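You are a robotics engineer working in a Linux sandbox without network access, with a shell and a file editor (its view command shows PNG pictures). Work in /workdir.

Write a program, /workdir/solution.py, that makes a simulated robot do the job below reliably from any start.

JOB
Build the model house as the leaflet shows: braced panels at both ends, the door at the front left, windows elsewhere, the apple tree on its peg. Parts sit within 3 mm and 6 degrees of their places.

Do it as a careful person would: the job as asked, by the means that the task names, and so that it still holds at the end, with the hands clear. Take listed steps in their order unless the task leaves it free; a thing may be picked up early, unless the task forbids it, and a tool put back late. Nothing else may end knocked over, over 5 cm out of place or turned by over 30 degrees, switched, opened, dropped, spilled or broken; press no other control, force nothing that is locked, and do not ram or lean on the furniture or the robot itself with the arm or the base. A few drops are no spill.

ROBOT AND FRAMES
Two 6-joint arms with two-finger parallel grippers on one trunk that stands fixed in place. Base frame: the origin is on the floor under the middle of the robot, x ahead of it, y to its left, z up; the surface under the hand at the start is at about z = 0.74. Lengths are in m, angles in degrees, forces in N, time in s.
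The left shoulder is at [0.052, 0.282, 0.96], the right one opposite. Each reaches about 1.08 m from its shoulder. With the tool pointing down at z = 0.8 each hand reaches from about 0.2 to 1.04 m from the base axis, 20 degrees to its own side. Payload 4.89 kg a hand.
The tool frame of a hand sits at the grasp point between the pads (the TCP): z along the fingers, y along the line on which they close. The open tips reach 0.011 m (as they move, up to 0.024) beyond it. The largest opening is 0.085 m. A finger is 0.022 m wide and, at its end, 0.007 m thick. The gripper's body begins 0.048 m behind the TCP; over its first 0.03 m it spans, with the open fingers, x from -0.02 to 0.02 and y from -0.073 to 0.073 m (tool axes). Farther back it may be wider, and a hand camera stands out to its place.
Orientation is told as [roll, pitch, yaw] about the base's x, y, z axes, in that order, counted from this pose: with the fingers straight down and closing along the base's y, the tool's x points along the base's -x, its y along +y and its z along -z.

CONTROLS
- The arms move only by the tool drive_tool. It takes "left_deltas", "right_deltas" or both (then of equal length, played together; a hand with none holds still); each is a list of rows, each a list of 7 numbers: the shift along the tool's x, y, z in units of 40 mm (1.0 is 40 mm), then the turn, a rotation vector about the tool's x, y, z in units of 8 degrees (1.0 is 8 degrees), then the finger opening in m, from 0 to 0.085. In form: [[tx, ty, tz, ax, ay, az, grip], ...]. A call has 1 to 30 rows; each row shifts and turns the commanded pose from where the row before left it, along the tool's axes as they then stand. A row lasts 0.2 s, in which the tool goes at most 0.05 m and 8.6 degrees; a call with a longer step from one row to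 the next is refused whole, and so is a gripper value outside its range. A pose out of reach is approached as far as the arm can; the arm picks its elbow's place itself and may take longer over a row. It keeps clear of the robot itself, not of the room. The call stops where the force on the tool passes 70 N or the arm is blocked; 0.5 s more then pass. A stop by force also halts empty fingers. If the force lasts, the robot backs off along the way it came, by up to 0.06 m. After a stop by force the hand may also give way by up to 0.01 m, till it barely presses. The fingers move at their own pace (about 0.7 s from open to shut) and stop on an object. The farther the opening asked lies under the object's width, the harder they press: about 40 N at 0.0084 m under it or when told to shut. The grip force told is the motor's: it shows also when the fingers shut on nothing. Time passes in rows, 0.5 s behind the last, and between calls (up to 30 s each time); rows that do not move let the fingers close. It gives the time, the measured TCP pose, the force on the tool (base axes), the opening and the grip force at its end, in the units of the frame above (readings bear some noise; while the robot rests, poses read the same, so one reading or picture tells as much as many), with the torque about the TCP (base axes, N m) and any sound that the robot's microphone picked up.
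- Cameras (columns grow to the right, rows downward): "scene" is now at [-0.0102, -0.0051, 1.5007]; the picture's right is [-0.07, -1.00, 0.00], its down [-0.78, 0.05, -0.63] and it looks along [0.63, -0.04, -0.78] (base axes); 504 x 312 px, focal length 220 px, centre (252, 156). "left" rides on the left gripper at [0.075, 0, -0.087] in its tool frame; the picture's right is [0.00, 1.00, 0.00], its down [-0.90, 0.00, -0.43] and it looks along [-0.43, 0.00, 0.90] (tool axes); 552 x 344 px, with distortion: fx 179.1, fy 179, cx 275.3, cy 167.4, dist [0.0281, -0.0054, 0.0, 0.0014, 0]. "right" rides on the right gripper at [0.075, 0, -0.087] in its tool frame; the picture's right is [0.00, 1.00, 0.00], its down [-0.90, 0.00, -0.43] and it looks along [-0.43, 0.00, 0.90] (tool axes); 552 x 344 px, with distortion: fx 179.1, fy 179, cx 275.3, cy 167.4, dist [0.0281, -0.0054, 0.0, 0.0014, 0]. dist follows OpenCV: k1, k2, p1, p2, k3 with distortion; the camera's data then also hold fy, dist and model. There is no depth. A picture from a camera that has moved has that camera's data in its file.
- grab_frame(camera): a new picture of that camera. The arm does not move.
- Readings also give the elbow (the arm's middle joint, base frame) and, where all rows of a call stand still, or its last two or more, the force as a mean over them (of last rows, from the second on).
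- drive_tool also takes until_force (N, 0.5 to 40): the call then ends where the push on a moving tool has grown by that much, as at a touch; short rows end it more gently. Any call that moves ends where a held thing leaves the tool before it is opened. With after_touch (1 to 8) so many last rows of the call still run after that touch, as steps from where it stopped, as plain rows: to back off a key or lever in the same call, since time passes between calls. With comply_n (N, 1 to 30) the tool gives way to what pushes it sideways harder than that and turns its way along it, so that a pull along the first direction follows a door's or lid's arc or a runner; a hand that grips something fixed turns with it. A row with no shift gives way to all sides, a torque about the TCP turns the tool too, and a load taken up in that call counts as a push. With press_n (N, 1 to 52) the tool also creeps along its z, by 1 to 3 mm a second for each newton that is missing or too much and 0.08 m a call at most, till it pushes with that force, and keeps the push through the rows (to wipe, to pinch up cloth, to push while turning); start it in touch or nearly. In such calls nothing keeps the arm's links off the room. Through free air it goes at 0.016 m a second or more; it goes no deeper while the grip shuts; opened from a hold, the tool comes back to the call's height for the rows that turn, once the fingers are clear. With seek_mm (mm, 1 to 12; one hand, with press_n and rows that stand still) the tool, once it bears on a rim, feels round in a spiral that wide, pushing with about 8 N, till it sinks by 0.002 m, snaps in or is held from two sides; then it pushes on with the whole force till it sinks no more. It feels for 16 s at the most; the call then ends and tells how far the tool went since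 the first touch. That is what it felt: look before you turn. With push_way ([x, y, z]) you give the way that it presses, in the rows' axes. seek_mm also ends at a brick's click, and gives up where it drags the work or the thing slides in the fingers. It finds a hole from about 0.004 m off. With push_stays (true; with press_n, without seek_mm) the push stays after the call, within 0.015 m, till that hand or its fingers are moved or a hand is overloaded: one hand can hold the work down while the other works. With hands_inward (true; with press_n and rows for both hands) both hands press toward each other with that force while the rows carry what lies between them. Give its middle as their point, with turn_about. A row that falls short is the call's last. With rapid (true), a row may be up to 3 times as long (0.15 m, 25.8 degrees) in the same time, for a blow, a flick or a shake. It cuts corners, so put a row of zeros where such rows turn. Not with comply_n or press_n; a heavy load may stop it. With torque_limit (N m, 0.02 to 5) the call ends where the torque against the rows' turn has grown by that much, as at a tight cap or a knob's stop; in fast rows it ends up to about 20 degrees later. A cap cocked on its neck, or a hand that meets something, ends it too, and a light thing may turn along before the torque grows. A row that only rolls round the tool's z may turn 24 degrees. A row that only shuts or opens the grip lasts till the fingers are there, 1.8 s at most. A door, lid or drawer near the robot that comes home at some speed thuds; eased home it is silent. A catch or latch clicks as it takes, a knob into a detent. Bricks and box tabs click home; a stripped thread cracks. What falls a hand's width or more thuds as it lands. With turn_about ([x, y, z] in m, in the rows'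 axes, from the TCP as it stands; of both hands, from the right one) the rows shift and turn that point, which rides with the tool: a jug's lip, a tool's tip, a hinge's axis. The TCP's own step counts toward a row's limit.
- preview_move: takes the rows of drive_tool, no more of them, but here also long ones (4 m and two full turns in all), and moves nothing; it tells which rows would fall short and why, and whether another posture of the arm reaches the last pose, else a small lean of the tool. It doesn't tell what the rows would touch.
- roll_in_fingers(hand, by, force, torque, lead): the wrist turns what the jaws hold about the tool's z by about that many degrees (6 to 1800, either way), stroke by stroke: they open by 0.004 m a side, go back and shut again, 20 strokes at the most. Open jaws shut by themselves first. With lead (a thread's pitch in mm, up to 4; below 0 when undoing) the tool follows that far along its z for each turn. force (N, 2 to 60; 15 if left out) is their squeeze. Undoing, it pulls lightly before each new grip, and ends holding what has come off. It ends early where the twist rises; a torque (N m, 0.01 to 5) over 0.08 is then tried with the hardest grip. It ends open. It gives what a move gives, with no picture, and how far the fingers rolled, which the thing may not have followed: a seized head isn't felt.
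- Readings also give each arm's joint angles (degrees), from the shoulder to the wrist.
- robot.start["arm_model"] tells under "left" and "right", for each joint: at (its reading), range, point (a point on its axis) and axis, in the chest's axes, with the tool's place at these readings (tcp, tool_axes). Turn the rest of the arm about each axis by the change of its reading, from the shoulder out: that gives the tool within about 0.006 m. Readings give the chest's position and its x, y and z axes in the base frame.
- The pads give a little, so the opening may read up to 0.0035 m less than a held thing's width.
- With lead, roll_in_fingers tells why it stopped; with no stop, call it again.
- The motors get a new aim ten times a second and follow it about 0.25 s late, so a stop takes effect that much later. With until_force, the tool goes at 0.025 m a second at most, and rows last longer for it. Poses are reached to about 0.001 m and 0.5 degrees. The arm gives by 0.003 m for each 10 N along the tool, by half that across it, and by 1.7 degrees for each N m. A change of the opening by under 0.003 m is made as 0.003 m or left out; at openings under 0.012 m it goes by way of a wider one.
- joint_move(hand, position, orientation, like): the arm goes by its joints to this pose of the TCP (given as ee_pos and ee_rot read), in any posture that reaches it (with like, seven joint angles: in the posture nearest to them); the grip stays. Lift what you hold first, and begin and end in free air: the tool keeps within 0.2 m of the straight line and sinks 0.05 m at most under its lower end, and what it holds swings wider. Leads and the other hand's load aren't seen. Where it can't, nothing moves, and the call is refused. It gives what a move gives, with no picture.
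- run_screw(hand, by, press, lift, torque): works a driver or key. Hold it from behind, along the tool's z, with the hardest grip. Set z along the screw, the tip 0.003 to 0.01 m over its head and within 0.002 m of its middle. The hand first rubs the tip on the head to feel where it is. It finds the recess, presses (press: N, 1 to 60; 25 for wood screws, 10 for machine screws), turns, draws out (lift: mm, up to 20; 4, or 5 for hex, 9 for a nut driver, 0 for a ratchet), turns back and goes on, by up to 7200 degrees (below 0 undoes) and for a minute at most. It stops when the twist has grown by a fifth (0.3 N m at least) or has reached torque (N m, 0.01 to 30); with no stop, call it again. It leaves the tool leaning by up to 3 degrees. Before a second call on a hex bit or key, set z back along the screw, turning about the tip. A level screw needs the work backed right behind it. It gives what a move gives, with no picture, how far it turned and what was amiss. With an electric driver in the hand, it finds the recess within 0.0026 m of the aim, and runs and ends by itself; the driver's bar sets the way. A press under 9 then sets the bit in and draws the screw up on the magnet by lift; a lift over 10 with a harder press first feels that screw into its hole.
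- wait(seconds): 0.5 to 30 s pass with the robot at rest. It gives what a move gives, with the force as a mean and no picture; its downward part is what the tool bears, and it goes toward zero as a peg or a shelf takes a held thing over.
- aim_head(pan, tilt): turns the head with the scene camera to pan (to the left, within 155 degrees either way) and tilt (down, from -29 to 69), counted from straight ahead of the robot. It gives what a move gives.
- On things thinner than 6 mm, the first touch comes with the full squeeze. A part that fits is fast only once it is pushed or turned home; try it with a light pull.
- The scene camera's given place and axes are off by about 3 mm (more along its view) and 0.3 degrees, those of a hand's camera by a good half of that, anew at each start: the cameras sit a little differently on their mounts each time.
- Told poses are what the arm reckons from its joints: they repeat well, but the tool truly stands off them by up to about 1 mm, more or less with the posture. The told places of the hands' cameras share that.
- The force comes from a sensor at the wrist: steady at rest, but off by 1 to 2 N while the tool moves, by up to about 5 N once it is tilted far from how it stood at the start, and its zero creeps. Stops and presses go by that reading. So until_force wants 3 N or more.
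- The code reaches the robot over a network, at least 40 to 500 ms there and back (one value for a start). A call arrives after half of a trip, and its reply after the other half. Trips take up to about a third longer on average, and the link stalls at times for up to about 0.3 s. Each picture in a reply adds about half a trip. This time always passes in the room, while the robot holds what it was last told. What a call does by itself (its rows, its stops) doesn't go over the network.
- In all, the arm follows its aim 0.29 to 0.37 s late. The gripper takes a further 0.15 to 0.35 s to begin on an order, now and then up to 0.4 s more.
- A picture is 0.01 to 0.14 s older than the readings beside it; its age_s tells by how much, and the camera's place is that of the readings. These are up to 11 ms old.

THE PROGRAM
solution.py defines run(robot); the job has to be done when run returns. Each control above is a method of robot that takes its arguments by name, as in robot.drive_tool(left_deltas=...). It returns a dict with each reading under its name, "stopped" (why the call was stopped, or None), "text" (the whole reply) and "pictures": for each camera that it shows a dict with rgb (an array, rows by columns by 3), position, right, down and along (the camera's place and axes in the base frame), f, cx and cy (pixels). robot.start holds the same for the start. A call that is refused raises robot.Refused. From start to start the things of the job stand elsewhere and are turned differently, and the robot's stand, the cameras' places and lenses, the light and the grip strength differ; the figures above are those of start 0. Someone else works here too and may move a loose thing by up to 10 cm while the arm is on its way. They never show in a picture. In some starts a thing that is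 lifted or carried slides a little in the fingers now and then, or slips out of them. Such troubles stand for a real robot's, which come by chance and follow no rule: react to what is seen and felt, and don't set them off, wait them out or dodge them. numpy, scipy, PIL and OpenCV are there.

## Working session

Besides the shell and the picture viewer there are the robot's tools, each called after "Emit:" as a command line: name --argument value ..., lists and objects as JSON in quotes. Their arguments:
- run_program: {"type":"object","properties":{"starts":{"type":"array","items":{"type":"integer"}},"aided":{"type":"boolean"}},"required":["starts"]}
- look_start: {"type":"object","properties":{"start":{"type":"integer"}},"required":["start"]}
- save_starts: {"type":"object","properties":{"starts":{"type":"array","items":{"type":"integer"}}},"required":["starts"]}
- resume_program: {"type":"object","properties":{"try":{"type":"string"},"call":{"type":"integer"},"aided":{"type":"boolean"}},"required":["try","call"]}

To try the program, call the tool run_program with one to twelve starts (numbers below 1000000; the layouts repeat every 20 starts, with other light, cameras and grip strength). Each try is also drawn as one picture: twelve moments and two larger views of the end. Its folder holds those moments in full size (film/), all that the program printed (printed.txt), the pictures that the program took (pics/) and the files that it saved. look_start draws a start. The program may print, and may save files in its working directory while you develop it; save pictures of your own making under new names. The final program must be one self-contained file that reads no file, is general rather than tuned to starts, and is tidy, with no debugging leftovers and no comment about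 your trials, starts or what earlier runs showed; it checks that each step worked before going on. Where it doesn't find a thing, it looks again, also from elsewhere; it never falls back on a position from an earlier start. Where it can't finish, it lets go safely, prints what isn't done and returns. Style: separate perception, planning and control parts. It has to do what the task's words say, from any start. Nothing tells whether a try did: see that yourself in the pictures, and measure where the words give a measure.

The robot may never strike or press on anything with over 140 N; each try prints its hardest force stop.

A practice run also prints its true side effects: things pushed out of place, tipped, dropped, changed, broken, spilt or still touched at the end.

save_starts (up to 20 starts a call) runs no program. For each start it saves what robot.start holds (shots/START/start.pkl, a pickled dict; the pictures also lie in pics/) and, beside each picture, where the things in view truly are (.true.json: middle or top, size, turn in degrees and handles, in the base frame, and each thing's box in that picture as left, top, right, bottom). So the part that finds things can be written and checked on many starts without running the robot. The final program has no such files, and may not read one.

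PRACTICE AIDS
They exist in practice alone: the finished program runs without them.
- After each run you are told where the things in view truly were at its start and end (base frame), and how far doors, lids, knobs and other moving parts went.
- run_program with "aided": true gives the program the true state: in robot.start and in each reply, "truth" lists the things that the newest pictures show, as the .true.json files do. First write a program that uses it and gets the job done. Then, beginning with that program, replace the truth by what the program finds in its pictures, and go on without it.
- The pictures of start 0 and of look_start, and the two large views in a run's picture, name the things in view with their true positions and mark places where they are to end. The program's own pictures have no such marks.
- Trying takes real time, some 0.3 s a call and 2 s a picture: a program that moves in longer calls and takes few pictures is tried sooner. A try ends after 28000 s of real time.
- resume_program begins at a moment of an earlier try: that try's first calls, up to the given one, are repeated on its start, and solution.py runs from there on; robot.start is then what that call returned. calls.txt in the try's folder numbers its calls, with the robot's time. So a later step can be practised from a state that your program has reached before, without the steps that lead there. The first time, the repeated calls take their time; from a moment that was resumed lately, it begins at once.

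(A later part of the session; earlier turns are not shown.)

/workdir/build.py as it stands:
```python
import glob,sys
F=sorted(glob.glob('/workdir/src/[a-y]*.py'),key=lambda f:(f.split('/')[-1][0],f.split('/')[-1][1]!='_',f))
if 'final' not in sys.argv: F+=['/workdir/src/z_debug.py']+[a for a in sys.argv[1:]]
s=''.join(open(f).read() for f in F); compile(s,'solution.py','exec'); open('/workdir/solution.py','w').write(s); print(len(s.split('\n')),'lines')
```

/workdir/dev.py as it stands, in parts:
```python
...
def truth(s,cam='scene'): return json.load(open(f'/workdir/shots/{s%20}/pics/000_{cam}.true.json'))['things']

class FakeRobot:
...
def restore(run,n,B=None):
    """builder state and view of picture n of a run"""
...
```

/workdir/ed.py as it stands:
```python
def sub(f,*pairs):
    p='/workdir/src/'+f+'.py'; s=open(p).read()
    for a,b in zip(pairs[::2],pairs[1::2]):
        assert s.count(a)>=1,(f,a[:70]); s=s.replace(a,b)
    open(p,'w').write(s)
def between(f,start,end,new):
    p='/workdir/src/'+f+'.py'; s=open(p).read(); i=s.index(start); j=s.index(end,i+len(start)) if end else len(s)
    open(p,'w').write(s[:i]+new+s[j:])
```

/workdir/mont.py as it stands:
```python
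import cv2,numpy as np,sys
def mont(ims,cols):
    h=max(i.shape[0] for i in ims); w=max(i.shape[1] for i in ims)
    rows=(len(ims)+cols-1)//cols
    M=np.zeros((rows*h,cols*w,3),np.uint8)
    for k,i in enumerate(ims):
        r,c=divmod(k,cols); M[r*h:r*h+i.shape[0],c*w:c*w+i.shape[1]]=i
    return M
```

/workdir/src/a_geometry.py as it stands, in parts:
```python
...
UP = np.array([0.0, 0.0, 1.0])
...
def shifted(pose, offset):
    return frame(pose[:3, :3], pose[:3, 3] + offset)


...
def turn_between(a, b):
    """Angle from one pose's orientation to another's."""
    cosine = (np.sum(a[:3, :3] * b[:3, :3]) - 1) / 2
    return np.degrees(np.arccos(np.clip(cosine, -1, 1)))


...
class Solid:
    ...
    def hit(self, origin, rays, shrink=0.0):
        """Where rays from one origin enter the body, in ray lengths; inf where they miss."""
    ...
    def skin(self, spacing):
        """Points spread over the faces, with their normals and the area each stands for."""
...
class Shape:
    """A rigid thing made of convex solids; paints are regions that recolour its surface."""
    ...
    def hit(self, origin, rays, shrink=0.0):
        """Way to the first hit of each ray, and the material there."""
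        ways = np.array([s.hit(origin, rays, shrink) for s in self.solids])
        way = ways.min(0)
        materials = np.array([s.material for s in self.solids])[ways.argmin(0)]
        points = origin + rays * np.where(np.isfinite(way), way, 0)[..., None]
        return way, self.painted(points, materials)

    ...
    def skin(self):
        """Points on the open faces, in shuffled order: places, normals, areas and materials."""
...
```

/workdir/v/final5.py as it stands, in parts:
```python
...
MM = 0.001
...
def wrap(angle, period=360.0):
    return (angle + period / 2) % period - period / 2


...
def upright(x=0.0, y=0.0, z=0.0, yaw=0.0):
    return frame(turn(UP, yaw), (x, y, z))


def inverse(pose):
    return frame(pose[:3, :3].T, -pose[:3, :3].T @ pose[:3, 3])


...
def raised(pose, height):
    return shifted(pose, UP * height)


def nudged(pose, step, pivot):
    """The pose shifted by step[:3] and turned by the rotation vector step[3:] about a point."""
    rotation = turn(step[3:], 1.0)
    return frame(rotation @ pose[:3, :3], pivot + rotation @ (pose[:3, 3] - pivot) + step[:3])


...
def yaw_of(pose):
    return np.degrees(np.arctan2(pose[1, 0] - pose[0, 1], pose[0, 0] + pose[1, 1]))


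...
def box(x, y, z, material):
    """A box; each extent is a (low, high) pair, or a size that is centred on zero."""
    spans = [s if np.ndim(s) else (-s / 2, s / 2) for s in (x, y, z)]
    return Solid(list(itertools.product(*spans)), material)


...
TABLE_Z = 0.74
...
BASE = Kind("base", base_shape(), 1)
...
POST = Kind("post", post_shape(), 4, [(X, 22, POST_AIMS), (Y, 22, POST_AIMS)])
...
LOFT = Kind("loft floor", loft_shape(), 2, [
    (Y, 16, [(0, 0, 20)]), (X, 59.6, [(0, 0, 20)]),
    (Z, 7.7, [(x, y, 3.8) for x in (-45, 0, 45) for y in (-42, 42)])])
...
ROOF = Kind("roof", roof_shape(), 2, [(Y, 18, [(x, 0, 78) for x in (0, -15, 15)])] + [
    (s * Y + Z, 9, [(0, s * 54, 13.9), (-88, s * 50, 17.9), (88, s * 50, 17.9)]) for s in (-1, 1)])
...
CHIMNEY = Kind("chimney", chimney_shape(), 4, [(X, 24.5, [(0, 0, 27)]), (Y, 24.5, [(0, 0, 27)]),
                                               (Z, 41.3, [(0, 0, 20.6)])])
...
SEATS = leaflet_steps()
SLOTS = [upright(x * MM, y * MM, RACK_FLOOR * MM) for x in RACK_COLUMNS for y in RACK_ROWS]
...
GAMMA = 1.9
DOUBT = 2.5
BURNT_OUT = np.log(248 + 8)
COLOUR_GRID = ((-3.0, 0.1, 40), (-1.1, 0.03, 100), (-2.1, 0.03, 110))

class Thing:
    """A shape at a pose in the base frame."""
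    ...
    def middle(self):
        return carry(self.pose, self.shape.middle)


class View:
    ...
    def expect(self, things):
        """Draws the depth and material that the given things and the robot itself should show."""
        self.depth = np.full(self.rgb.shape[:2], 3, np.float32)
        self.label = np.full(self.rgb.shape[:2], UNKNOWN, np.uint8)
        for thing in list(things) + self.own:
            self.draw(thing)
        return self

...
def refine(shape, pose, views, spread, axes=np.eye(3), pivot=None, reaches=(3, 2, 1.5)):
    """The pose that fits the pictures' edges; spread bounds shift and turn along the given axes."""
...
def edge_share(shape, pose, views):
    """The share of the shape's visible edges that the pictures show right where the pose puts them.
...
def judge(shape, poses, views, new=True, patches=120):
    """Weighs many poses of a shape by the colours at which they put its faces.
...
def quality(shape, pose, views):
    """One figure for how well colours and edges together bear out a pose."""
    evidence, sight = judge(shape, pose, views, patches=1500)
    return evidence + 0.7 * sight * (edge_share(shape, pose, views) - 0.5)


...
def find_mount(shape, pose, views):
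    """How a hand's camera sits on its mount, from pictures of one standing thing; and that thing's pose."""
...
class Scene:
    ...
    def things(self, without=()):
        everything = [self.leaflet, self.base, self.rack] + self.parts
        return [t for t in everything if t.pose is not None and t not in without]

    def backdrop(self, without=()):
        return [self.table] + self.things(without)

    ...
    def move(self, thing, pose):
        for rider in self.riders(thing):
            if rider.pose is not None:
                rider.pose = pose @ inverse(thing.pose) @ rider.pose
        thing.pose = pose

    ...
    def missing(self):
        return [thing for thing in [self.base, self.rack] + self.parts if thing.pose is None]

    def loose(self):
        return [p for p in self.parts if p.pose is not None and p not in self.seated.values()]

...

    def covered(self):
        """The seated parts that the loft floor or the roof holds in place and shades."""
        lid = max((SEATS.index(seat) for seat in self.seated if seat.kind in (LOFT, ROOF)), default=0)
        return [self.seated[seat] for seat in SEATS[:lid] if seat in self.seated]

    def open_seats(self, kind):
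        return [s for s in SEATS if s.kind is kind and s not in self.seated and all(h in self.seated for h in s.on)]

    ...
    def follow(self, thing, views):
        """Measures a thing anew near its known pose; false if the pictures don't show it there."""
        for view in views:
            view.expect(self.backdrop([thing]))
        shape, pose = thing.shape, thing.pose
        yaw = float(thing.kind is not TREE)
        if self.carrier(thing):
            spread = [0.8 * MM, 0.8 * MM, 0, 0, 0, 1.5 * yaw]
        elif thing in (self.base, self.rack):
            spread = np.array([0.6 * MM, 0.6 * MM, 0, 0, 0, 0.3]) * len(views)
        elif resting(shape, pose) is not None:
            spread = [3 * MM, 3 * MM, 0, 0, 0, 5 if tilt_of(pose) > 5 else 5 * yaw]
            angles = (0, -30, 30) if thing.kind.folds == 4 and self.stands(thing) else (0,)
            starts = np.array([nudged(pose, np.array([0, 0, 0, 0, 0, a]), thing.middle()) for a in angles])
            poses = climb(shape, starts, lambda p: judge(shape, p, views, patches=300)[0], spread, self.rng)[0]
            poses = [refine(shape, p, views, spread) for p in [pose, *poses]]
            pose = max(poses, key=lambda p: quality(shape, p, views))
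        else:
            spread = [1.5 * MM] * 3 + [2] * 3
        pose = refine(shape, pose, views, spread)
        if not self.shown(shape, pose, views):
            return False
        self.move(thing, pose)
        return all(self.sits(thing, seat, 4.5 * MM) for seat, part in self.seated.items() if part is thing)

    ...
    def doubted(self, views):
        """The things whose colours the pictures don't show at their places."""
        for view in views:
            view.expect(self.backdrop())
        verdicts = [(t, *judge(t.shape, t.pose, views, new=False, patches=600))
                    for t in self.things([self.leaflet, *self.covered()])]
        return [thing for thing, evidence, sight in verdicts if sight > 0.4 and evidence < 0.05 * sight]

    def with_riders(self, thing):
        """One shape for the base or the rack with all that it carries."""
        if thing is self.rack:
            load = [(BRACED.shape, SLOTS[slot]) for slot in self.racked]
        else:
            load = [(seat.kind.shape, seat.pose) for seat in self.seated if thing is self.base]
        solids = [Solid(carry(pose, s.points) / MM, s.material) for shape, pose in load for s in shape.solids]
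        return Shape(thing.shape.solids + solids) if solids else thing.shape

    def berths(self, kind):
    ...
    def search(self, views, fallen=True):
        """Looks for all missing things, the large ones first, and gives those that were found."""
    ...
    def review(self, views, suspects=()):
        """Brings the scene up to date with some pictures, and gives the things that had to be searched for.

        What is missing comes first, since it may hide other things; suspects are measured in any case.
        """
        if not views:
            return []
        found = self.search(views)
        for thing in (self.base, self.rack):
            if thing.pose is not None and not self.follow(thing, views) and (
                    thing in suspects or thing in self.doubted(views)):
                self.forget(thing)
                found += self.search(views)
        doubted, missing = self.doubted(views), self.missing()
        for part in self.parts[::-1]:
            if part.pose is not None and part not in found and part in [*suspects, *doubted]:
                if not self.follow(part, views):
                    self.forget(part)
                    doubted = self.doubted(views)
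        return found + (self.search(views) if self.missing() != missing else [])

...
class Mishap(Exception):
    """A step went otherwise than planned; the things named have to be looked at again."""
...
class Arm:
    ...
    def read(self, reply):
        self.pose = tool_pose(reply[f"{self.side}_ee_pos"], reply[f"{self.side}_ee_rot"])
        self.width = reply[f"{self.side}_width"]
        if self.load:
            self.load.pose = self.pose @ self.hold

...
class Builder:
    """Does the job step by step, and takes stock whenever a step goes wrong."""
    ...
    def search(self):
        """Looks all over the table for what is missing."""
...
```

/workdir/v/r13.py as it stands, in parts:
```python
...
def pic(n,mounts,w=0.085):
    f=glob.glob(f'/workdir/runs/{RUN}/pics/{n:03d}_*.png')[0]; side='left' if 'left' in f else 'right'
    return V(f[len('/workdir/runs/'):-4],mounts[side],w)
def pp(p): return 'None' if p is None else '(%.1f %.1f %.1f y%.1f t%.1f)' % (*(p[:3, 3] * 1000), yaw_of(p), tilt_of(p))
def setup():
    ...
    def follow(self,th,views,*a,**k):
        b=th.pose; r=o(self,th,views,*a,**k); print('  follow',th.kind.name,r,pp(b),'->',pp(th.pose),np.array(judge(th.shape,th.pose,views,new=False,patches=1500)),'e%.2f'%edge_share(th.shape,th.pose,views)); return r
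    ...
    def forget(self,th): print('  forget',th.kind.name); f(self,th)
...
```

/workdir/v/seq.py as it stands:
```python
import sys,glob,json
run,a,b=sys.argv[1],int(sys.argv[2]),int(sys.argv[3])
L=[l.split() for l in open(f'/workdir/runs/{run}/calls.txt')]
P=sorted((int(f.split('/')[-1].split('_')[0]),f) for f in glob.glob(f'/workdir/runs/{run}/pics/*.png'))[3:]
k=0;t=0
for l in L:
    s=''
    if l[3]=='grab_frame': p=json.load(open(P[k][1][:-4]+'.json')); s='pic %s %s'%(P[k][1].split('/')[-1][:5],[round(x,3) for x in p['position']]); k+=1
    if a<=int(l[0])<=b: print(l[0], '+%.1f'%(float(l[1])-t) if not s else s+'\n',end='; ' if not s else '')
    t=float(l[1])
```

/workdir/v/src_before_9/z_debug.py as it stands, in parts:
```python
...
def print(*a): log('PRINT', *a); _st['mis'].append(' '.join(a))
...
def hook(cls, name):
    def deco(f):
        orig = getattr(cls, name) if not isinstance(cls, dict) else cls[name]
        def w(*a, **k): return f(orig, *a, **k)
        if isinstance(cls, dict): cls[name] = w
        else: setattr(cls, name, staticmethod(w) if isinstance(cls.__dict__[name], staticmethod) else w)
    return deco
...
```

```bash
cd /workdir && grep -n "covered" src/*.py && python - <<'E'
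from ed import *
between('c3_scene','    def covered(self):','    def open_seats','''    def covered(self):
        """The seated parts that the loft floor or the roof holds in place and shades, or may hide while missing."""
        lid = max((index for index, (seat, part) in enumerate(zip(SEATS, self.parts))
                   if seat.kind in (LOFT, ROOF) and (seat in self.seated or part.pose is None)), default=0)
        return [self.seated[seat] for seat in SEATS[:lid] if seat in self.seated]

''')
sub('c3_scene','''            spread = np.array([0.6 * MM, 0.6 * MM, 0, 0, 0, 0.3]) * len(views)
''','''            spread = np.array([0.6 * MM, 0.6 * MM, 0, 0, 0, 0.3]) * len(views)
            if len(views) > 2:
                poses = [refine(shape, pose, views, spread, reaches=wider + (3, 2, 1.5)) for wider in ((), (7, 5, 4))]
                pose = max(poses, key=lambda p: quality(shape, p, views))
''',
'''        for thing in (self.base, self.rack):
            if thing.pose is not None and not self.follow(thing, views) and (
                    thing in suspects or thing in self.doubted(views)):
                self.forget(thing)
                found += self.search(views)
''','''        for thing in (thing for thing in (self.base, self.rack) if thing.pose is not None):
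            close = [view for view in views if np.linalg.norm(view.pose[:3, 3] - thing.middle()) < MEASURING_RANGE]
            if close and self.follow(thing, close):
                continue
            if (close and thing in suspects) or thing in self.doubted(views):
                self.forget(thing)
                found += self.search(views)
''')
sub('c_perception','''DOUBT = 2.5
''','''DOUBT = 2.5
MEASURING_RANGE = 0.4
''')
E
time PYTHONPATH=$PYTHONPATH:. python v/r13.py
```

```text
src/c3_scene.py:93:    def covered(self):
src/c3_scene.py:168:                    for t in self.things([self.leaflet, *self.covered()])]
src/f_job.py:370:        self.hands.measure(views, scene.base, *(p for p in scene.seated.values() if p not in scene.covered()))
src/f_job.py:375:            if part not in self.scene.covered() and not self.scene.sits(part, seat):
src/z_debug.py:75:    log('ROOF', *('%s:%s' % (v.kind.name[:2], np.round(s.offset(v) @ s.base.pose[:3, :2] * 1000, 1)) for v in s.seated.values() if v not in s.covered()))
base (473.3 -65.7 740.0 y172.8 t0.0)
494
  follow base True (473.3 -65.7 740.0 y172.8 t0.0) -> (473.3 -65.7 740.0 y172.8 t0.0) [0. 0.] e0.50
  follow roof True (473.3 -65.7 843.0 y172.8 t0.0) -> (474.3 -66.3 843.0 y172.4 t0.0) [0.64 0.71] e0.97
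504-510
  follow chimney False (518.1 423.8 740.0 y114.5 t0.0) -> (518.1 423.8 740.0 y114.5 t0.0) [-3.25  3.25] e0.05
  forget chimney
  locate chimney True (455.1 481.2 740.0 y115.6 t0.0)
513-519
  forget chimney
  locate chimney True (455.0 481.0 739.1 y116.2 t0.2)
522
  follow base True (473.3 -65.7 740.0 y172.8 t0.0) -> (473.3 -65.7 740.0 y172.8 t0.0) [0. 0.] e0.50
  follow roof True (474.3 -66.3 843.0 y172.4 t0.0) -> (473.8 -66.0 843.0 y172.4 t0.0) [0.63 0.71] e0.98
528-534
  follow base True (473.3 -65.7 740.0 y172.8 t0.0) -> (473.3 -65.9 740.0 y172.9 t0.0) [0.57 0.71] e0.94
  follow roof True (473.7 -66.2 843.0 y172.5 t0.0) -> (474.2 -65.5 843.0 y172.6 t0.0) [2.91 3.21] e0.93
[] 17
real	0m13.233s
user	0m15.600s
sys	0m0.264s
```

```bash
cd /workdir && cat > v/r13b.py <<'E'
exec(open('v/r13.py').read().split("if __name__")[0])
import multiprocessing as mp
def case(a):
    sc,M=setup(); roof=sc.parts[15]; true=sc.base.pose; views=[pic(n,M) for n in (528,530,532,534)]
    ch=min((p for p in sc.loose() if p.kind is CHIMNEY),key=lambda p:np.linalg.norm(p.middle()-sc.base.middle())); ch.pose=upright(.4551,.4812,TABLE_Z,115.7)
    if a[0]=='off':
        sc.move(sc.base,nudged(true,np.array([a[1]*MM,a[2]*MM,0,0,0,a[3]]),true[:3,3])); f=sc.review(views,[roof])
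    elif a[0]=='forget':
        sc.forget(sc.parts[a[1]] if a[1]>=0 else sc.base); f=sc.review(views)
    else:
        o=sc.locate; sc.locate=lambda *a:False; sc.forget(roof); sc.review(views); mid=len(sc.seated); sc.locate=o; f=sc.review(views); a=(*a,mid)
    return '%s -> seated %d, missing %d, found %s, base off %.1f mm'%(a,len(sc.seated),len(sc.missing()),[t.kind.name for t in f],1000*np.linalg.norm((sc.base.pose-true)[:3,3]))
if __name__=='__main__':
    C=[('off',-2,-6,-.5),('off',4,0,0),('off',0,6,1),('off',7,-5,0),('off',-8,3,2),('off',0,-9,-2),('off',12,12,3),('forget',15),('forget',16),('forget',-1),('blind',)]
    with mp.Pool(2) as P:
        for l in P.imap(case,C): print(l,flush=True)
E
time PYTHONPATH=$PYTHONPATH:. OMP_NUM_THREADS=1 python v/r13b.py
```

```text
('off', -2, -6, -0.5) -> seated 17, missing 0, found [], base off 0.2 mm
('off', 4, 0, 0) -> seated 17, missing 0, found [], base off 0.2 mm
('off', 0, 6, 1) -> seated 17, missing 0, found [], base off 0.2 mm
('off', 7, -5, 0) -> seated 17, missing 0, found [], base off 0.2 mm
('off', -8, 3, 2) -> seated 17, missing 0, found [], base off 0.2 mm
('off', 0, -9, -2) -> seated 17, missing 0, found [], base off 0.2 mm
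('off', 12, 12, 3) -> seated 17, missing 0, found [], base off 0.1 mm
('forget', 15) -> seated 17, missing 0, found ['roof'], base off 0.2 mm
('forget', 16) -> seated 17, missing 0, found ['ridge strip'], base off 0.2 mmmultiprocessing.pool.RemoteTraceback: 
"""
Traceback (most recent call last):
  File "/workdir/v/r13b.py", line 12, in case
    return '%s -> seated %d, missing %d, found %s, base off %.1f mm'%(a,len(sc.seated),len(sc.missing()),[t.kind.name for t in f],1000*np.linalg.norm((sc.base.pose-true)[:3,3]))
                                                                                                                                                       ~~~~~~~~~~~~^~~~~
TypeError: unsupported operand type(s) for -: 'NoneType' and 'float'
"""

The above exception was the direct cause of the following exception:

Traceback (most recent call last):
  File "/workdir/v/r13b.py", line 16, in <module>
    for l in P.imap(case,C): print(l,flush=True)
             ~~~~~~^^^^^^^^
TypeError: unsupported operand type(s) for -: 'NoneType' and 'float'

real	0m14.805s
user	0m27.893s
sys	0m0.825s
```

```bash
cd /workdir && grep -n "^class Shape" -A105 src/a_geometry.py; cat > v/r13c.py <<'E'
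exec(open('v/r13.py').read().split("if __name__")[0])
sc,M=setup(); true=sc.base.pose
for ns in ((528,530,532,534),(538,540,542,544),(568,570,572,574,578,580,582,584)):
  for k in (6,12,13,15,17):
    sc,M=setup()
    if k<17: continue
    views=[pic(n,M) for n in ns]; sc.forget(sc.base)
    for v in views: v.expect(sc.backdrop([sc.base]))
    sh=sc.with_riders(sc.base); print(ns,k,np.array(judge(sh,true,views,patches=1500)),edge_share(sh,true,views))
E
PYTHONPATH=$PYTHONPATH:. python v/r13c.py
```

```text
226:class Shape:
227-    """A rigid thing made of convex solids; paints are regions that recolour its surface."""
228-
229-    def __init__(self, solids, paints=(), spacing=0.004):
230-        self.solids, self.paints, self.spacing = list(solids), list(paints), spacing
231-        self.corners = np.vstack([s.points for s in self.solids])
232-        self.low, self.high = self.corners.min(0), self.corners.max(0)
233-        self.middle = (self.low + self.high) / 2
234-        self.radius = np.linalg.norm(self.corners - self.middle, axis=1).max()
235-
236-    def gap(self, points):
237-        return np.min([s.gap(points) for s in self.solids], axis=0)
238-
239-    def painted(self, points, materials):
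240-        for paint in self.paints:
241-            materials = np.where(paint.gap(points) < 0, paint.material, materials)
242-        return materials
243-
244-    def hit(self, origin, rays, shrink=0.0):
245-        """Way to the first hit of each ray, and the material there."""
246-        ways = np.array([s.hit(origin, rays, shrink) for s in self.solids])
247-        way = ways.min(0)
248-        materials = np.array([s.material for s in self.solids])[ways.argmin(0)]
249-        points = origin + rays * np.where(np.isfinite(way), way, 0)[..., None]
250-        return way, self.painted(points, materials)
251-
252-    @functools.cached_property
253-    def outline(self):
254-        """Points on the outer edges: places, directions and the normals of both faces."""
255-        rows = []
256-        for solid in self.solids:
257-            for a, b, one, two in solid.edges():
258-                length = np.linalg.norm(b - a)
259-                count = max(1, round(length / (0.5 * self.spacing)), min(4, int(length / MM)))
260-                shares = (np.arange(count) + 0.5) / count
261-                rows += [(a + s * (b - a), (b - a) / length, one, two) for s in shares]
262-        points, along, one, two = np.array(rows).transpose(1, 0, 2)
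263-        cosine = np.sum(one * two, 1, keepdims=True)
264-        probes = (one + two, unit(two - cosine * one) - 0.2 * one, unit(one - cosine * two) - 0.2 * two)
265-        free = np.all([self.gap(points + 0.2 * MM * p) > 0 for p in probes], axis=0)
266-        return points[free], along[free], one[free], two[free]
267-
268-    @functools.cached_property
269-    def skin(self):
270-        """Points on the open faces, in shuffled order: places, normals, areas and materials."""
271-        skins = [s.skin(self.spacing) for s in self.solids]
272-        points, normals, areas = (np.concatenate(column) for column in zip(*skins))
273-        materials = np.concatenate([np.full(len(k[0]), s.material) for s, k in zip(self.solids, skins)])
274-        free = np.all([self.gap(points + d * MM * normals) > 0 for d in (0.2, 3, 8, 17, 26)], axis=0)
275-        order = np.random.default_rng(0).permutation(np.flatnonzero(free))
276-        return points[order], normals[order], areas[order], self.painted(points, materials)[order]
277-
278-    @functools.cached_property
279-    def cloud(self):
280-        """Points on all corners, edges and faces, for collision tests."""
281-        points = np.vstack([self.corners, self.outline[0], self.skin[0]])
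282-        return points[np.unique(np.rint(points / (0.75 * self.spacing)), axis=0, return_index=True)[1]]
283-
284-    @functools.cached_property
285-    def balance(self):
286-        """The centre of mass."""
287-        volumes = [ConvexHull(s.points).volume for s in self.solids]
288-        return np.average([s.centroid() for s in self.solids], axis=0, weights=volumes)
289-
290-    @functools.cached_property
291-    def rests(self):
292-        """The poses in which it can lie on the plane z = 0, the upright one first."""
293-        hull = Solid(self.corners / MM, None)
294-        poses = [np.eye(4)]
295-        for normal, offset in zip(hull.normals, hull.offsets):
296-            below = self.balance + normal * (offset - normal @ self.balance)
297-            if normal[2] > -0.999 and hull.gap(below) < 1e-6:
298-                poses.append(frame(swing(normal, -UP), UP * offset))
299-        return np.array(poses)
300-
301-
302-class Relief:
303-    """A map of the highest surface above each point of the table, to the millimetre."""
304-
305-    ORIGIN, SIZE = np.array([0.0, -1.0]), np.array([1400, 2000])
306-
307-    def __init__(self, things, level):
308-        self.heights = np.full(self.SIZE, level, np.float32)
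309-        for thing in things:
310-            for solid in thing.shape.solids:
311-                self.add(solid, thing.pose)
312-
313-    def add(self, solid, pose):
314-        cells = (carry(pose, solid.points)[:, :2] - self.ORIGIN) / MM
315-        low = np.clip(cells.min(0), 0, self.SIZE).astype(int)
316-        high = np.clip(cells.max(0) + 2, 0, self.SIZE).astype(int)
317-        x, y = (np.float32(o + MM * np.arange(a, b)) for o, a, b in zip(self.ORIGIN, low, high))
318-        top, bottom = np.inf, -np.inf
319-        for normal, offset in zip(solid.normals @ pose[:3, :3].T, solid.offsets):
320-            nx, ny, nz, room = np.float32([*normal, offset + normal @ pose[:3, 3]])
321-            level = (room - nx * x[:, None] - ny * y) / (nz if abs(nz) > 1e-4 else np.copysign(1e-4, nz))
322-            top, bottom = (top, np.maximum(bottom, level)) if np.signbit(nz) else (np.minimum(top, level), bottom)
323-        window = self.heights[low[0]:high[0], low[1]:high[1]]
324-        np.maximum(window, np.where(top >= bottom, top, 0), out=window)
325-
326-    def widened(self, margin):
327-        """The same map with everything on it broader by a margin."""
328-        size = 2 * round(margin / MM) + 1
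329-        wider = copy.copy(self)
330-        wider.heights = cv2.dilate(self.heights, np.ones((size, size), np.uint8))
331-        return wider
(528, 530, 532, 534) 17 [-1.33  4.24] 0.704451077513423
(538, 540, 542, 544) 17 [-1.49  4.22] 0.7524401616309735
(568, 570, 572, 574, 578, 580, 582, 584) 17 [-0.12  5.48] 0.735778782767037
```

```bash
cd /workdir && grep -n "    def hit" -A14 src/a_geometry.py | head -18; python - <<'E'
from ed import *
sub('a_geometry','''    @functools.cached_property
    def cloud(self):''','''    def from_above(self):
        """The same shape, with only those faces in its skin that nothing overhangs."""
        shape, sky = copy.copy(self), 50 * UP
        points, normals = self.skin[:2]
        free = self.hit(sky, points + 3 * MM * normals - sky)[0] > 1
        shape.skin = tuple(column[free] for column in self.skin)
        return shape

    @functools.cached_property
    def cloud(self):''')
sub('c3_scene','''        return Shape(thing.shape.solids + solids) if solids else thing.shape
''','''        whole = Shape(thing.shape.solids + solids) if solids else thing.shape
        return whole.from_above() if thing is self.base and self.covered() else whole
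''')
E
PYTHONPATH=$PYTHONPATH:. python v/r13c.py
cat > v/lose.py <<'E'
"""on the inspection pictures of dev runs: lose a thing and see whether review gets it back"""
from dev import *
import multiprocessing as mp, os, re
def job(run):
    d=glob.glob(f'/workdir/runs/{run}*')[0]; B=Builder(FakeRobot(int(d.split('start')[1]))); sc=B.scene; out=[]; rng=np.random.default_rng(1)
    L=open(d+'/log.txt').read().split('\n'); ends=[]
    for i,l in enumerate(L):
        if ' ROOF ' in l: ends.append(int(re.search(r' p(\d+)',L[i-1]).group(1)))
    for n in (ends[0],ends[-1]):
        for what in ('base','base moved',15,16,17,19):
            views=[restore(run,k,B) for k in range(n-3,n+1)]; k=len(sc.seated); sc.last_seen={}; true=sc.base.pose
            if isinstance(what,int):
                if SEATS[what] not in sc.seated: continue
                sc.forget(sc.seated[SEATS[what]])
            else:
                sc.forget(sc.base)
                if what!='base': a=rng.uniform(0,6.3); sc.last_seen[sc.base]=shifted(true,.08*np.array([np.cos(a),np.sin(a),0]))
            t=time.time(); sc.review(views)
            ok=len(sc.seated)==k and not sc.missing()
            off=None if sc.base.pose is None else (1000*np.linalg.norm((sc.base.pose-true)[:3,3]),turn_between(sc.base.pose,true))
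            out.append('%s:%s'%(what,'ok' if ok and off[0]<1.5 and off[1]<1 else 'BAD(%d/%d,%s,%s)'%(len(sc.seated),k,[t.kind.name for t in sc.missing()][:2],off and np.round(off,1))))
        out.append('|')
    return run+' '+' '.join(out)
if __name__=='__main__':
    with mp.Pool(2) as P:
        for l in P.imap(job,sorted(os.path.basename(f) for f in glob.glob('runs/033_*'))): print(l,flush=True)
E
time PYTHONPATH=$PYTHONPATH:. OMP_NUM_THREADS=1 timeout 560 python v/lose.py
```

```text
144:    def hit(self, origin, rays, shrink=0.0):
145-        """Where rays from one origin enter the body, in ray lengths; inf where they miss."""
146-        room = (self.offsets - shrink - self.normals @ origin).astype(rays.dtype)
147-        slope = np.tensordot(self.normals.astype(rays.dtype), rays, (1, -1))
148-        room = room.reshape((-1,) + (1,) * (slope.ndim - 1))
149-        with np.errstate(divide="ignore", invalid="ignore"):
150-            way = room / slope
151-        enter = np.where(slope < 0, way, -np.inf).max(0)
152-        leave = np.where(slope >= 0, way, np.inf).min(0)
153-        return np.where((enter < leave) & (enter > 0), enter, np.inf)
154-
155-    def centroid(self):
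156-        inner = self.points.mean(0)
157-        corners = self.points[ConvexHull(self.points).simplices] - inner
158-        return inner + np.average(corners.sum(1) / 4, axis=0, weights=np.abs(np.linalg.det(corners)))
--
244:    def hit(self, origin, rays, shrink=0.0):
245-        """Way to the first hit of each ray, and the material there."""
(528, 530, 532, 534) 17 [2.84 6.4 ] 0.704451077513423
(538, 540, 542, 544) 17 [2.37 6.51] 0.7524401616309735
(568, 570, 572, 574, 578, 580, 582, 584) 17 [5.57 7.21] 0.735778782767037
033_start3019 base:ok base moved:ok 15:ok | base:ok base moved:ok 15:ok 16:ok 17:ok 19:ok |
033_start4000 base:ok base moved:ok 15:ok | base:ok base moved:ok 15:ok 16:ok 17:ok 19:ok |
033_start4002 base:ok base moved:ok 15:ok | base:ok base moved:ok 15:ok 16:ok 17:ok 19:ok |
033_start4004 base:ok base moved:ok 15:ok | base:ok base moved:ok 15:ok 16:ok 17:ok 19:ok |
033_start4006 base:ok base moved:ok 15:ok | base:ok base moved:ok 15:ok 16:ok 17:ok 19:ok |
033_start4009 base:ok base moved:ok 15:ok | base:ok base moved:ok 15:ok 16:ok 17:ok 19:ok |
033_start4013 base:ok base moved:ok 15:ok | base:ok base moved:ok 15:ok 16:ok 17:ok 19:ok |
033_start4015 base:ok base moved:ok 15:ok | base:ok base moved:ok 15:ok 16:ok 17:ok 19:ok |
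033_start4016 base:ok base moved:ok 15:ok | base:ok base moved:ok 15:ok 16:ok 17:ok 19:ok |
033_start4017 base:ok base moved:ok 15:ok | base:ok base moved:ok 15:ok 16:ok 17:ok 19:ok |
real	4m31.225s
user	8m53.932s
sys	0m2.951s
```

```bash
cd /workdir && sed -i "s/C=\[('off',-2,-6,-.5).*/C=[('forget',-1),('blind',)]/" v/r13b.py && PYTHONPATH=$PYTHONPATH:. OMP_NUM_THREADS=1 python v/r13b.py; cat > v/wide.py <<'E'
from dev import *
import multiprocessing as mp, os, re
def job(run):
    d=glob.glob(f'/workdir/runs/{run}*')[0]; B=Builder(FakeRobot(int(d.split('start')[1]))); sc=B.scene; out=[]
    L=open(d+'/log.txt').read().split('\n'); T=[('rack',int(re.search(r' p(\d+)',next(l for l in L if 'follow rack' in l)).group(1)))]
    T+=[('base',int(re.search(r' p(\d+)',L[i-1]).group(1))) for i,l in enumerate(L) if ' ROOF ' in l]
    for name,n in T:
        views=[restore(run,k,B) for k in range(n-3,n+1)]; th=getattr(sc,name); b=th.pose; sp=np.array([0.6*MM,0.6*MM,0,0,0,0.3])*4
        for v in views: v.expect(sc.backdrop([th]))
        old=refine(th.shape,refine(th.shape,b,views,sp*0+sp),views,sp) if 0 else refine(th.shape,b,views,sp); r=sc.follow(th,views)
        out.append('%s %s %.2fmm %.2fdeg'%(name,r,1000*np.linalg.norm((old-th.pose)[:3,3]),turn_between(old,th.pose)))
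    return run+' '+' | '.join(out)
if __name__=='__main__':
    with mp.Pool(2) as P:
        for l in P.imap(job,sorted(os.path.basename(f) for f in glob.glob('runs/033_*'))): print(l,flush=True)
E
PYTHONPATH=$PYTHONPATH:. OMP_NUM_THREADS=1 timeout 400 python v/wide.py; python v/seq.py 038_start5019 36 70 | grep -o "pic [0-9]*_r" | tr '\n' ' '
```

```text
('forget', -1) -> seated 17, missing 0, found ['base'], base off 0.2 mm
033_start3019 rack True 0.00mm 0.00deg | base True 0.00mm 0.00deg | base True 0.00mm 0.00deg | base True 0.00mm 0.00deg | base True 0.00mm 0.00deg | base True 0.01mm 0.00deg
033_start4000 rack True 3.10mm 0.02deg | base True 0.00mm 0.00deg | base True 0.00mm 0.00deg | base True 0.00mm 0.00deg
033_start4002 rack True 0.00mm 0.00deg | base True 0.00mm 0.00deg | base True 0.00mm 0.00deg | base True 0.00mm 0.00deg | base True 0.00mm 0.00deg
033_start4004 rack True 0.00mm 0.00deg | base True 0.00mm 0.00deg | base True 0.00mm 0.00deg | base True 0.00mm 0.00deg
033_start4006 rack True 0.01mm 0.02deg | base True 0.00mm 0.00deg | base True 0.00mm 0.00deg | base True 0.00mm 0.00deg | base True 0.01mm 0.00deg
033_start4009 rack True 0.01mm 0.00deg | base True 0.01mm 0.01deg | base True 0.01mm 0.00deg | base True 0.01mm 0.00deg
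033_start4013 rack True 0.01mm 0.01deg | base True 0.00mm 0.00deg | base True 0.00mm 0.00deg | base True 0.01mm 0.00deg | base True 0.00mm 0.00deg | base True 0.00mm 0.00deg
033_start4015 rack True 0.01mm 0.00deg | base True 0.02mm 0.01deg | base True 0.00mm 0.00deg | base True 0.01mm 0.00deg | base True 0.00mm 0.00deg | base True 0.01mm 0.00deg | base True 0.01mm 0.00deg
033_start4016 rack True 0.00mm 0.00deg | base True 0.00mm 0.00deg | base True 0.00mm 0.00deg | base True 0.00mm 0.00deg
033_start4017 rack True 0.00mm 0.00deg | base True 0.02mm 0.00deg | base True 0.00mm 0.00deg | base True 0.00mm 0.00deg | base True 0.01mm 0.01deg
pic 054_r pic 057_r pic 059_r pic 062_r pic 066_r pic 069_r pic 071_r pic 075_r pic 077_r pic 080_r pic 082_r pic 087_r pic 089_r multiprocessing.pool.RemoteTraceback: 
"""
Traceback (most recent call last):
  File "/workdir/v/r13b.py", line 12, in case
    return '%s -> seated %d, missing %d, found %s, base off %.1f mm'%(a,len(sc.seated),len(sc.missing()),[t.kind.name for t in f],1000*np.linalg.norm((sc.base.pose-true)[:3,3]))
                                                                                                                                                       ~~~~~~~~~~~~^~~~~
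TypeError: unsupported operand type(s) for -: 'NoneType' and 'float'
"""

The above exception was the direct cause of the following exception:

Traceback (most recent call last):
  File "/workdir/v/r13b.py", line 16, in <module>
    for l in P.imap(case,C): print(l,flush=True)
             ~~~~~~^^^^^^^^
TypeError: unsupported operand type(s) for -: 'NoneType' and 'float'
```

```bash
cd /workdir && python - <<'E'
from ed import *
sub('c3_scene','''        verdicts = [(t, *judge(t.shape, t.pose, views, new=False, patches=600))
                    for t in self.things([self.leaflet, *self.covered()])]
''','''        hidden = self.covered() + [self.base for part in self.missing() if part.kind in (LOFT, ROOF)]
        verdicts = [(t, *judge(t.shape, t.pose, views, new=False, patches=600))
                    for t in self.things([self.leaflet, *hidden])]
''','''        """The things whose colours the pictures don't show at their places."""''','''        """The things whose colours the pictures don't show at their places, but for those that may be hidden."""''')
E
PYTHONPATH=$PYTHONPATH:. OMP_NUM_THREADS=1 python v/r13b.py; grep "rack" runs/033_start4000/log.txt | head -8; cat > v/rk.py <<'E'
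from dev import *
import re
run='033_start4000'; d='runs/'+run; B=Builder(FakeRobot(4000)); sc=B.scene
n=int(re.search(r' p(\d+)',next(l for l in open(d+'/log.txt') if 'follow rack' in l)).group(1))
views=[restore(run,k,B) for k in range(n-3,n+1)]; th=sc.rack; b=th.pose; sp=np.array([0.6*MM,0.6*MM,0,0,0,0.3])*4
for v in views: v.expect(sc.backdrop([th]))
print('true middle of panels',np.mean([t['centre'] for t in truth(4000) if 'panel' in t['name']],0)*1000, sum('panel' in t['name'] for t in truth(4000)))
for name,p in (('before',b),('narrow',refine(th.shape,b,views,sp)),('wide',refine(th.shape,b,views,sp,reaches=(7,5,4,3,2,1.5)))):
    print(name,np.mean([(p@s)[:3,3] for s in SLOTS],0)*1000,quality(th.shape,p,views),edge_share(th.shape,p,views))
E
PYTHONPATH=$PYTHONPATH:. python v/rk.py
cat > v/r19.py <<'E'
exec(open('v/r13.py').read().split("if __name__")[0])
RUN='038_start5019'; M={'left':np.eye(4),'right':np.eye(4)}
table=Thing(Shape([box(3000,3000,(-30,0),TABLE)]),upright(.6,0,TABLE_Z)); base=upright(.514,-.034,TABLE_Z,161)@upright(-0.0175)
views=[pic(n,M).expect([table]) for n in (54,57,59,62,66,69,71)]
M['right'],base=find_mount(BASE.shape,base,views); print(pp(base))
for n in (245,249,253,258,279,283,287,291,300,308,333,349,438):
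    v=pic(n,M,0.022); tool=v.told@inverse(CAMT); k=3 if n<270 else 4 if n<400 else 5
    posts=[Thing(POST.shape,base@SEATS[i].pose) for i in ((0,1,2),(0,1,2,5),(0,1,2,4,5))[k-3]] 
    posts=[Thing(POST.shape,base@s.pose) for s in SEATS[:6] if np.linalg.norm((base@s.pose)[:2,3]-tool[:2,3])>.03 and judge(POST.shape,base@s.pose,[v.expect([table])],new=False,patches=500)[0]>.05]
    seat=min(SEATS[:6],key=lambda s:np.linalg.norm((base@s.pose)[:2,3]-tool[:2,3]))
    p0=upright(*tool[:2,3],tool[2,3]-.052,yaw_of(tool))
    v.expect([table,*posts,Thing(POST.shape,p0)]); b=refine(BASE.shape,base,[v],[.002,.002,0,0,0,1])
    v.expect([table,Thing(BASE.shape,b),*posts])
    P=[refine(POST.shape,raised(p0,dz),[v],[.001,.0005,.003,.5,2,1],tool[:3,:3],tool[:3,3]) for dz in np.arange(-.016,.005,.002)]
    p=max(P,key=lambda p:edge_share(POST.shape,p,[v])); g=b@seat.pose; R=tool[:3,:3].T
    print(n,'foot-socket in tool axes',R@(p[:3,3]-g[:3,3])*1000,'tilt',R@np.cross(UP,p[:3,2])*57.3,'yaw %.1f'%wrap(yaw_of(p)-yaw_of(g),90),'e%.2f'%edge_share(POST.shape,p,[v]),'base',pp(b),'tool-socket',R@(tool[:3,3]-g[:3,3])*1000)
E
PYTHONPATH=$PYTHONPATH:. python v/r19.py
```

```text
('forget', -1) -> seated 17, missing 0, found ['base'], base off 0.2 mm
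('blind', 16) -> seated 17, missing 0, found ['roof'], base off 0.2 mm
  35.8 locate rack True p8 (704.8 -255.8 740.0 y-98.6 t0.0) [3.87 8.11] e0.56  7s
 174.8   follow rack True p26 d[-1.3 1.6 0.0|0.0 0.0 0.1] [2.57 3.  ] e0.75 
 419.1   follow rack True p62 d[-0.6 0.0 0.0|0.0 0.0 -0.0] [1.46 1.61] e0.74 
 458.1   follow rack True p67 d[-2.3 0.1 0.0|0.0 0.0 0.0] [1.82 1.92] e0.91 
 498.6   follow rack True p72 d[0.2 -0.4 0.0|0.0 0.0 0.1] [2.05 2.12] e0.97 
 536.4   follow rack True p77 d[-0.2 0.4 0.0|0.0 0.0 -0.1] [2.04 2.08] e0.91 
 579.3   follow rack True p83 d[-0.5 -0.2 0.0|0.0 0.0 -0.0] [1.69 1.81] e0.97 
 627.5   follow rack True p90 d[0.3 0.1 0.0|0.0 0.0 -0.1] [2.7  2.77] e0.94 
true middle of panels [ 707.17 -251.83  779.  ] 6
before [ 704.78 -255.8   746.  ] 1.6243862849514987 0.23453082751951332
narrow [ 706.52 -254.79  746.  ] 2.78287199322744 0.7479121301512163
wide [ 706.98 -251.73  746.  ] 3.3612032573252906 0.9255800833899943
(530.9 -38.6 740.0 y161.3 t0.0)
245 foot-socket in tool axes [ -1.25  -0.37 -25.26] tilt [ 0.51 -0.02  0.  ] yaw 32.3 e0.25 base (529.9 -39.5 740.0 y161.8 t0.0) tool-socket [ -0.72   0.98 -89.83]
249 foot-socket in tool axes [  0.71   0.59 -35.9 ] tilt [-0.17  1.17  0.01] yaw -37.2 e0.25 base (529.9 -39.7 740.0 y161.9 t0.0) tool-socket [ -0.59   0.57 -83.64]
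253 foot-socket in tool axes [  0.08  -1.37 -25.76] tilt [ 0.89  0.2  -0.01] yaw -12.7 e0.55 base (530.1 -39.6 740.0 y161.9 t0.0) tool-socket [ -0.65   0.49 -84.36]
258 foot-socket in tool axes [  0.74  -1.32 -23.4 ] tilt [ 0.8   0.93 -0.  ] yaw -10.1 e0.51 base (530.1 -39.8 740.0 y161.8 t0.0) tool-socket [ -0.33   0.34 -83.67]
279 foot-socket in tool axes [  0.02   1.45 -30.98] tilt [-1.51 -0.02  0.  ] yaw 19.0 e0.40 base (529.9 -39.8 740.0 y161.9 t0.0) tool-socket [  0.47  -0.75 -90.82]
283 foot-socket in tool axes [  1.8   -0.54 -24.86] tilt [-0.06  1.25 -0.01] yaw -21.5 e0.36 base (529.8 -39.6 740.0 y161.9 t0.0) tool-socket [  0.46  -1.32 -84.81]
287 foot-socket in tool axes [ -0.28  -1.47 -24.3 ] tilt [ 0.57 -0.09 -0.01] yaw 27.9 e0.34 base (529.6 -39.8 740.0 y161.9 t0.0) tool-socket [ -0.43  -0.51 -84.08]
291 foot-socket in tool axes [  1.23   1.6  -24.54] tilt [-1.15  0.14  0.  ] yaw 10.6 e0.57 base (530.1 -39.8 740.0 y161.9 t0.0) tool-socket [  1.16  -0.18 -84.03]
300 foot-socket in tool axes [  0.72   0.36 -24.12] tilt [-0.05  0.55 -0.  ] yaw -39.3 e0.32 base (529.7 -39.9 740.0 y161.9 t0.0) tool-socket [ -0.42  -0.19 -83.81]
308 foot-socket in tool axes [  1.2   -0.15 -23.94] tilt [ 0.21 -0.36 -0.  ] yaw -1.3 e0.86 base (529.8 -39.6 740.0 y161.9 t0.0) tool-socket [  1.5    0.01 -83.93]
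333 foot-socket in tool axes [  2.77   0.74 -24.35] tilt [-1.23  0.65  0.02] yaw 13.2 e0.48 base (529.8 -39.6 740.0 y161.9 t0.0) tool-socket [  2.01  -1.06 -84.27]
349 foot-socket in tool axes [ -1.3    0.57 -24.85] tilt [ 0.14  0.02 -0.  ] yaw 22.8 e0.35 base (529.9 -39.7 740.0 y161.9 t0.0) tool-socket [ -2.33   1.02 -84.31]
438 foot-socket in tool axes [  0.48   0.39 -29.91] tilt [-0.84  0.96  0.  ] yaw 12.5 e0.47 base (530.0 -40.0 740.0 y161.9 t0.0) tool-socket [  0.12  -1.18 -91.07]
```

```bash
cd /workdir && sed -i 's/tool\[2,3\]-.052,yaw_of(tool))/tool[2,3]-.052,yaw_of(base))/' v/r19.py && cat >> v/r19.py <<'E'
    print('     tool yaw rel. base %.1f'%wrap(np.degrees(np.arctan2(tool[1,1],tool[0,1]))-yaw_of(b),90),'tool lean',R@np.cross(-UP,tool[:3,2])*57.3)
E
PYTHONPATH=$PYTHONPATH:. python v/r19.py; sed -n 1,60p src/b_kit.py
```

```text
(530.9 -38.6 740.0 y161.3 t0.0)
245 foot-socket in tool axes [ -0.88   0.7  -30.04] tilt [0.29 0.36 0.  ] yaw -0.3 e0.83 base (529.9 -39.5 740.0 y161.8 t0.0) tool-socket [ -0.72   0.98 -89.83]
     tool yaw rel. base 0.2 tool lean [-0.2   0.36  0.  ]
249 foot-socket in tool axes [ -0.77   0.31 -23.76] tilt [0.09 0.09 0.  ] yaw -0.3 e0.87 base (529.9 -39.7 740.0 y161.9 t0.0) tool-socket [ -0.58   0.59 -83.64]
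     tool yaw rel. base 0.2 tool lean [-0.32 -0.11 -0.  ]
253 foot-socket in tool axes [ -0.73   0.31 -24.51] tilt [-0.12 -0.2  -0.  ] yaw -0.6 e0.92 base (530.1 -39.6 740.0 y161.9 t0.0) tool-socket [ -0.65   0.49 -84.36]
     tool yaw rel. base -0.3 tool lean [-0.46 -0.58 -0.  ]
258 foot-socket in tool axes [ -0.45   0.19 -23.86] tilt [-0.19 -0.29 -0.  ] yaw -0.1 e0.93 base (530.1 -39.8 740.0 y161.8 t0.0) tool-socket [ -0.33   0.34 -83.67]
     tool yaw rel. base 0.2 tool lean [-0.47 -0.58 -0.  ]
279 foot-socket in tool axes [ -0.06  -0.64 -30.61] tilt [-0.05  0.34  0.  ] yaw -0.5 e0.90 base (529.9 -39.8 740.0 y161.9 t0.0) tool-socket [  0.47  -0.75 -90.82]
     tool yaw rel. base -0.1 tool lean [-0.03 -0.17  0.  ]
283 foot-socket in tool axes [  0.1   -1.22 -24.68] tilt [ 0.45  0.3  -0.  ] yaw -0.1 e0.90 base (529.8 -39.6 740.0 y161.9 t0.0) tool-socket [  0.46  -1.32 -84.81]
     tool yaw rel. base 0.4 tool lean [ 0.46 -0.31  0.  ]
287 foot-socket in tool axes [ -0.77  -0.45 -23.99] tilt [-0.14 -0.07  0.  ] yaw -0.5 e0.88 base (529.6 -39.8 740.0 y161.9 t0.0) tool-socket [ -0.43  -0.51 -84.08]
     tool yaw rel. base -0.1 tool lean [-0.17 -0.67  0.  ]
291 foot-socket in tool axes [  0.86  -0.1  -24.07] tilt [0.   0.32 0.  ] yaw -0.4 e0.86 base (530.1 -39.8 740.0 y161.9 t0.0) tool-socket [  1.16  -0.18 -84.03]
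     tool yaw rel. base -0.1 tool lean [-0.02 -0.17 -0.  ]
300 foot-socket in tool axes [ -0.76  -0.15 -23.82] tilt [ 0.33 -0.18 -0.  ] yaw 0.1 e0.87 base (529.7 -39.9 740.0 y161.9 t0.0) tool-socket [ -0.42  -0.19 -83.81]
     tool yaw rel. base 0.5 tool lean [ 0.28 -0.76  0.  ]
308 foot-socket in tool axes [  1.19   0.03 -23.91] tilt [ 0.11 -0.35 -0.  ] yaw -0.4 e0.88 base (529.8 -39.6 740.0 y161.9 t0.0) tool-socket [  1.5    0.01 -83.93]
     tool yaw rel. base -0.1 tool lean [ 0.03 -1.12  0.  ]
333 foot-socket in tool axes [  1.78  -1.03 -24.38] tilt [-0.01 -0.03  0.  ] yaw -0.4 e0.88 base (529.8 -39.6 740.0 y161.9 t0.0) tool-socket [  2.01  -1.06 -84.27]
     tool yaw rel. base -0.0 tool lean [-0.1  -0.78 -0.  ]
349 foot-socket in tool axes [ -2.59   0.94 -24.38] tilt [-0.08 -0.45 -0.  ] yaw -0.4 e0.91 base (529.9 -39.7 740.0 y161.9 t0.0) tool-socket [ -2.33   1.02 -84.31]
     tool yaw rel. base 0.0 tool lean [-0.25 -1.24 -0.  ]
438 foot-socket in tool axes [  0.22  -1.36 -30.73] tilt [ 0.34  0.53 -0.  ] yaw -0.1 e0.84 base (530.0 -40.0 740.0 y161.9 t0.0) tool-socket [  0.12  -1.18 -91.07]
     tool yaw rel. base 0.1 tool lean [-0.02 -0.13  0.  ]


# =============================================================================
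# The kit and the robot's hand
# =============================================================================

TABLE_Z = 0.74
(TABLE, TIMBER, PLASTER, WOOD, THATCH, GREEN, STONE, SLATE, BRICK, BLUE, PURPLE,
 BLACK, PAPER, UNKNOWN) = range(14)

COLUMNS, ROWS = (-76, 0, 76), (-38, 38)
RACK_COLUMNS, RACK_ROWS, RACK_FLOOR = (-45, 45), (-50, 0, 50), 6
TREE_PEG = (128, -52)


def base_shape():
    peg = lathe([(3.4, 17), (3.4, 27.5), (1.9, 30)], WOOD, TREE_PEG)
    plinth = slotted((192, 116), (17, 30), COLUMNS, ROWS, (23, 23), STONE)
    return Shape([box((-115, 150), 160, (0, 17), SLATE), peg] + plinth)


def rack_shape():
    top = slotted((180, 131.6), (RACK_FLOOR, 15.5), RACK_COLUMNS, RACK_ROWS, (64.6, 15), WOOD)
    return Shape([box(180, 131.6, (0, RACK_FLOOR), WOOD)] + top)


def leaflet_shape():
    board = prism((-210, 210), [(-95, 0), (-91, 0), (59, 261), (56, 263)], PAPER)
    prop = prism((-125, 125), [(83, 0), (86, 0), (-3, 150), (-6, 150)], PAPER)
    return Shape([board, prop, box(420, 190, (0, 3), PAPER)], spacing=0.015)


def post_shape():
    sides = (-10.9, -3.25), (3.25, 10.9)
    ribs = [box(x, y, (12, 78), TIMBER) for x in sides for y in sides]
    pin = lathe([(3.6, 78), (3.6, 82), (2, 85)], WOOD)
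    return Shape([box(21.8, 21.8, (0, 12), TIMBER), box(12, 12, (12, 78), TIMBER), pin] + ribs)


def panel_shape(pattern):
    tongues = [box(x, 4.4, (0, 65.3), WOOD) for x in ((-30.4, -26.2), (26.2, 30.4))]
    beams = [box(52, 14, z, TIMBER) for z in ((0.2, 4.5), (61, 65.1))]
    return Shape([box(52.4, 10.6, (0, 65.3), PLASTER)] + tongues, beams + pattern)


def braced_shape():
    corners = [(-24.5, 4), (-19.5, 4), (24.5, 62), (19.5, 62)]
    return panel_shape([Solid([(s * x, y, z) for x, z in corners for y in (-7, 7)], TIMBER) for s in (-1, 1)])


def window_shape():
    studs = [box(around(x, 4), 14, (4, 21), TIMBER) for x in (-12, 12)]
    return panel_shape(studs + [box(52, 14, (21, 25), TIMBER), box(48, 14, (25, 53), GREEN),
                                box(22, 14, (25, 53), SLATE)])


def door_shape():
    return panel_shape([box(39, 14, (0.2, 55.5), TIMBER), box(30, 14, (0.2, 51), BLUE)])
```

```bash
cd /workdir && cat > v/inj.py <<'E'

_inj=np.random.default_rng(); _plan={int(_inj.choice(r)) for r in (range(2,8),range(8,13),range(13,16),range(16,20))}
@hook(Builder,'advance')
def _(o,self):
    s=self.scene; k=len(s.seated)
    if k in _plan:
        _plan.discard(k); c=[p for p in s.seated.values() if p not in s.covered()]
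        th=s.base if _inj.random()<.3 else c[_inj.integers(len(c))]; place=th.middle(); s.forget(th)
        raise Mishap('INJECT %s at %d'%(th.kind.name,k),th,place=place)
    return o(self)
E
python build.py v/inj.py
```

```text
2435 lines
```

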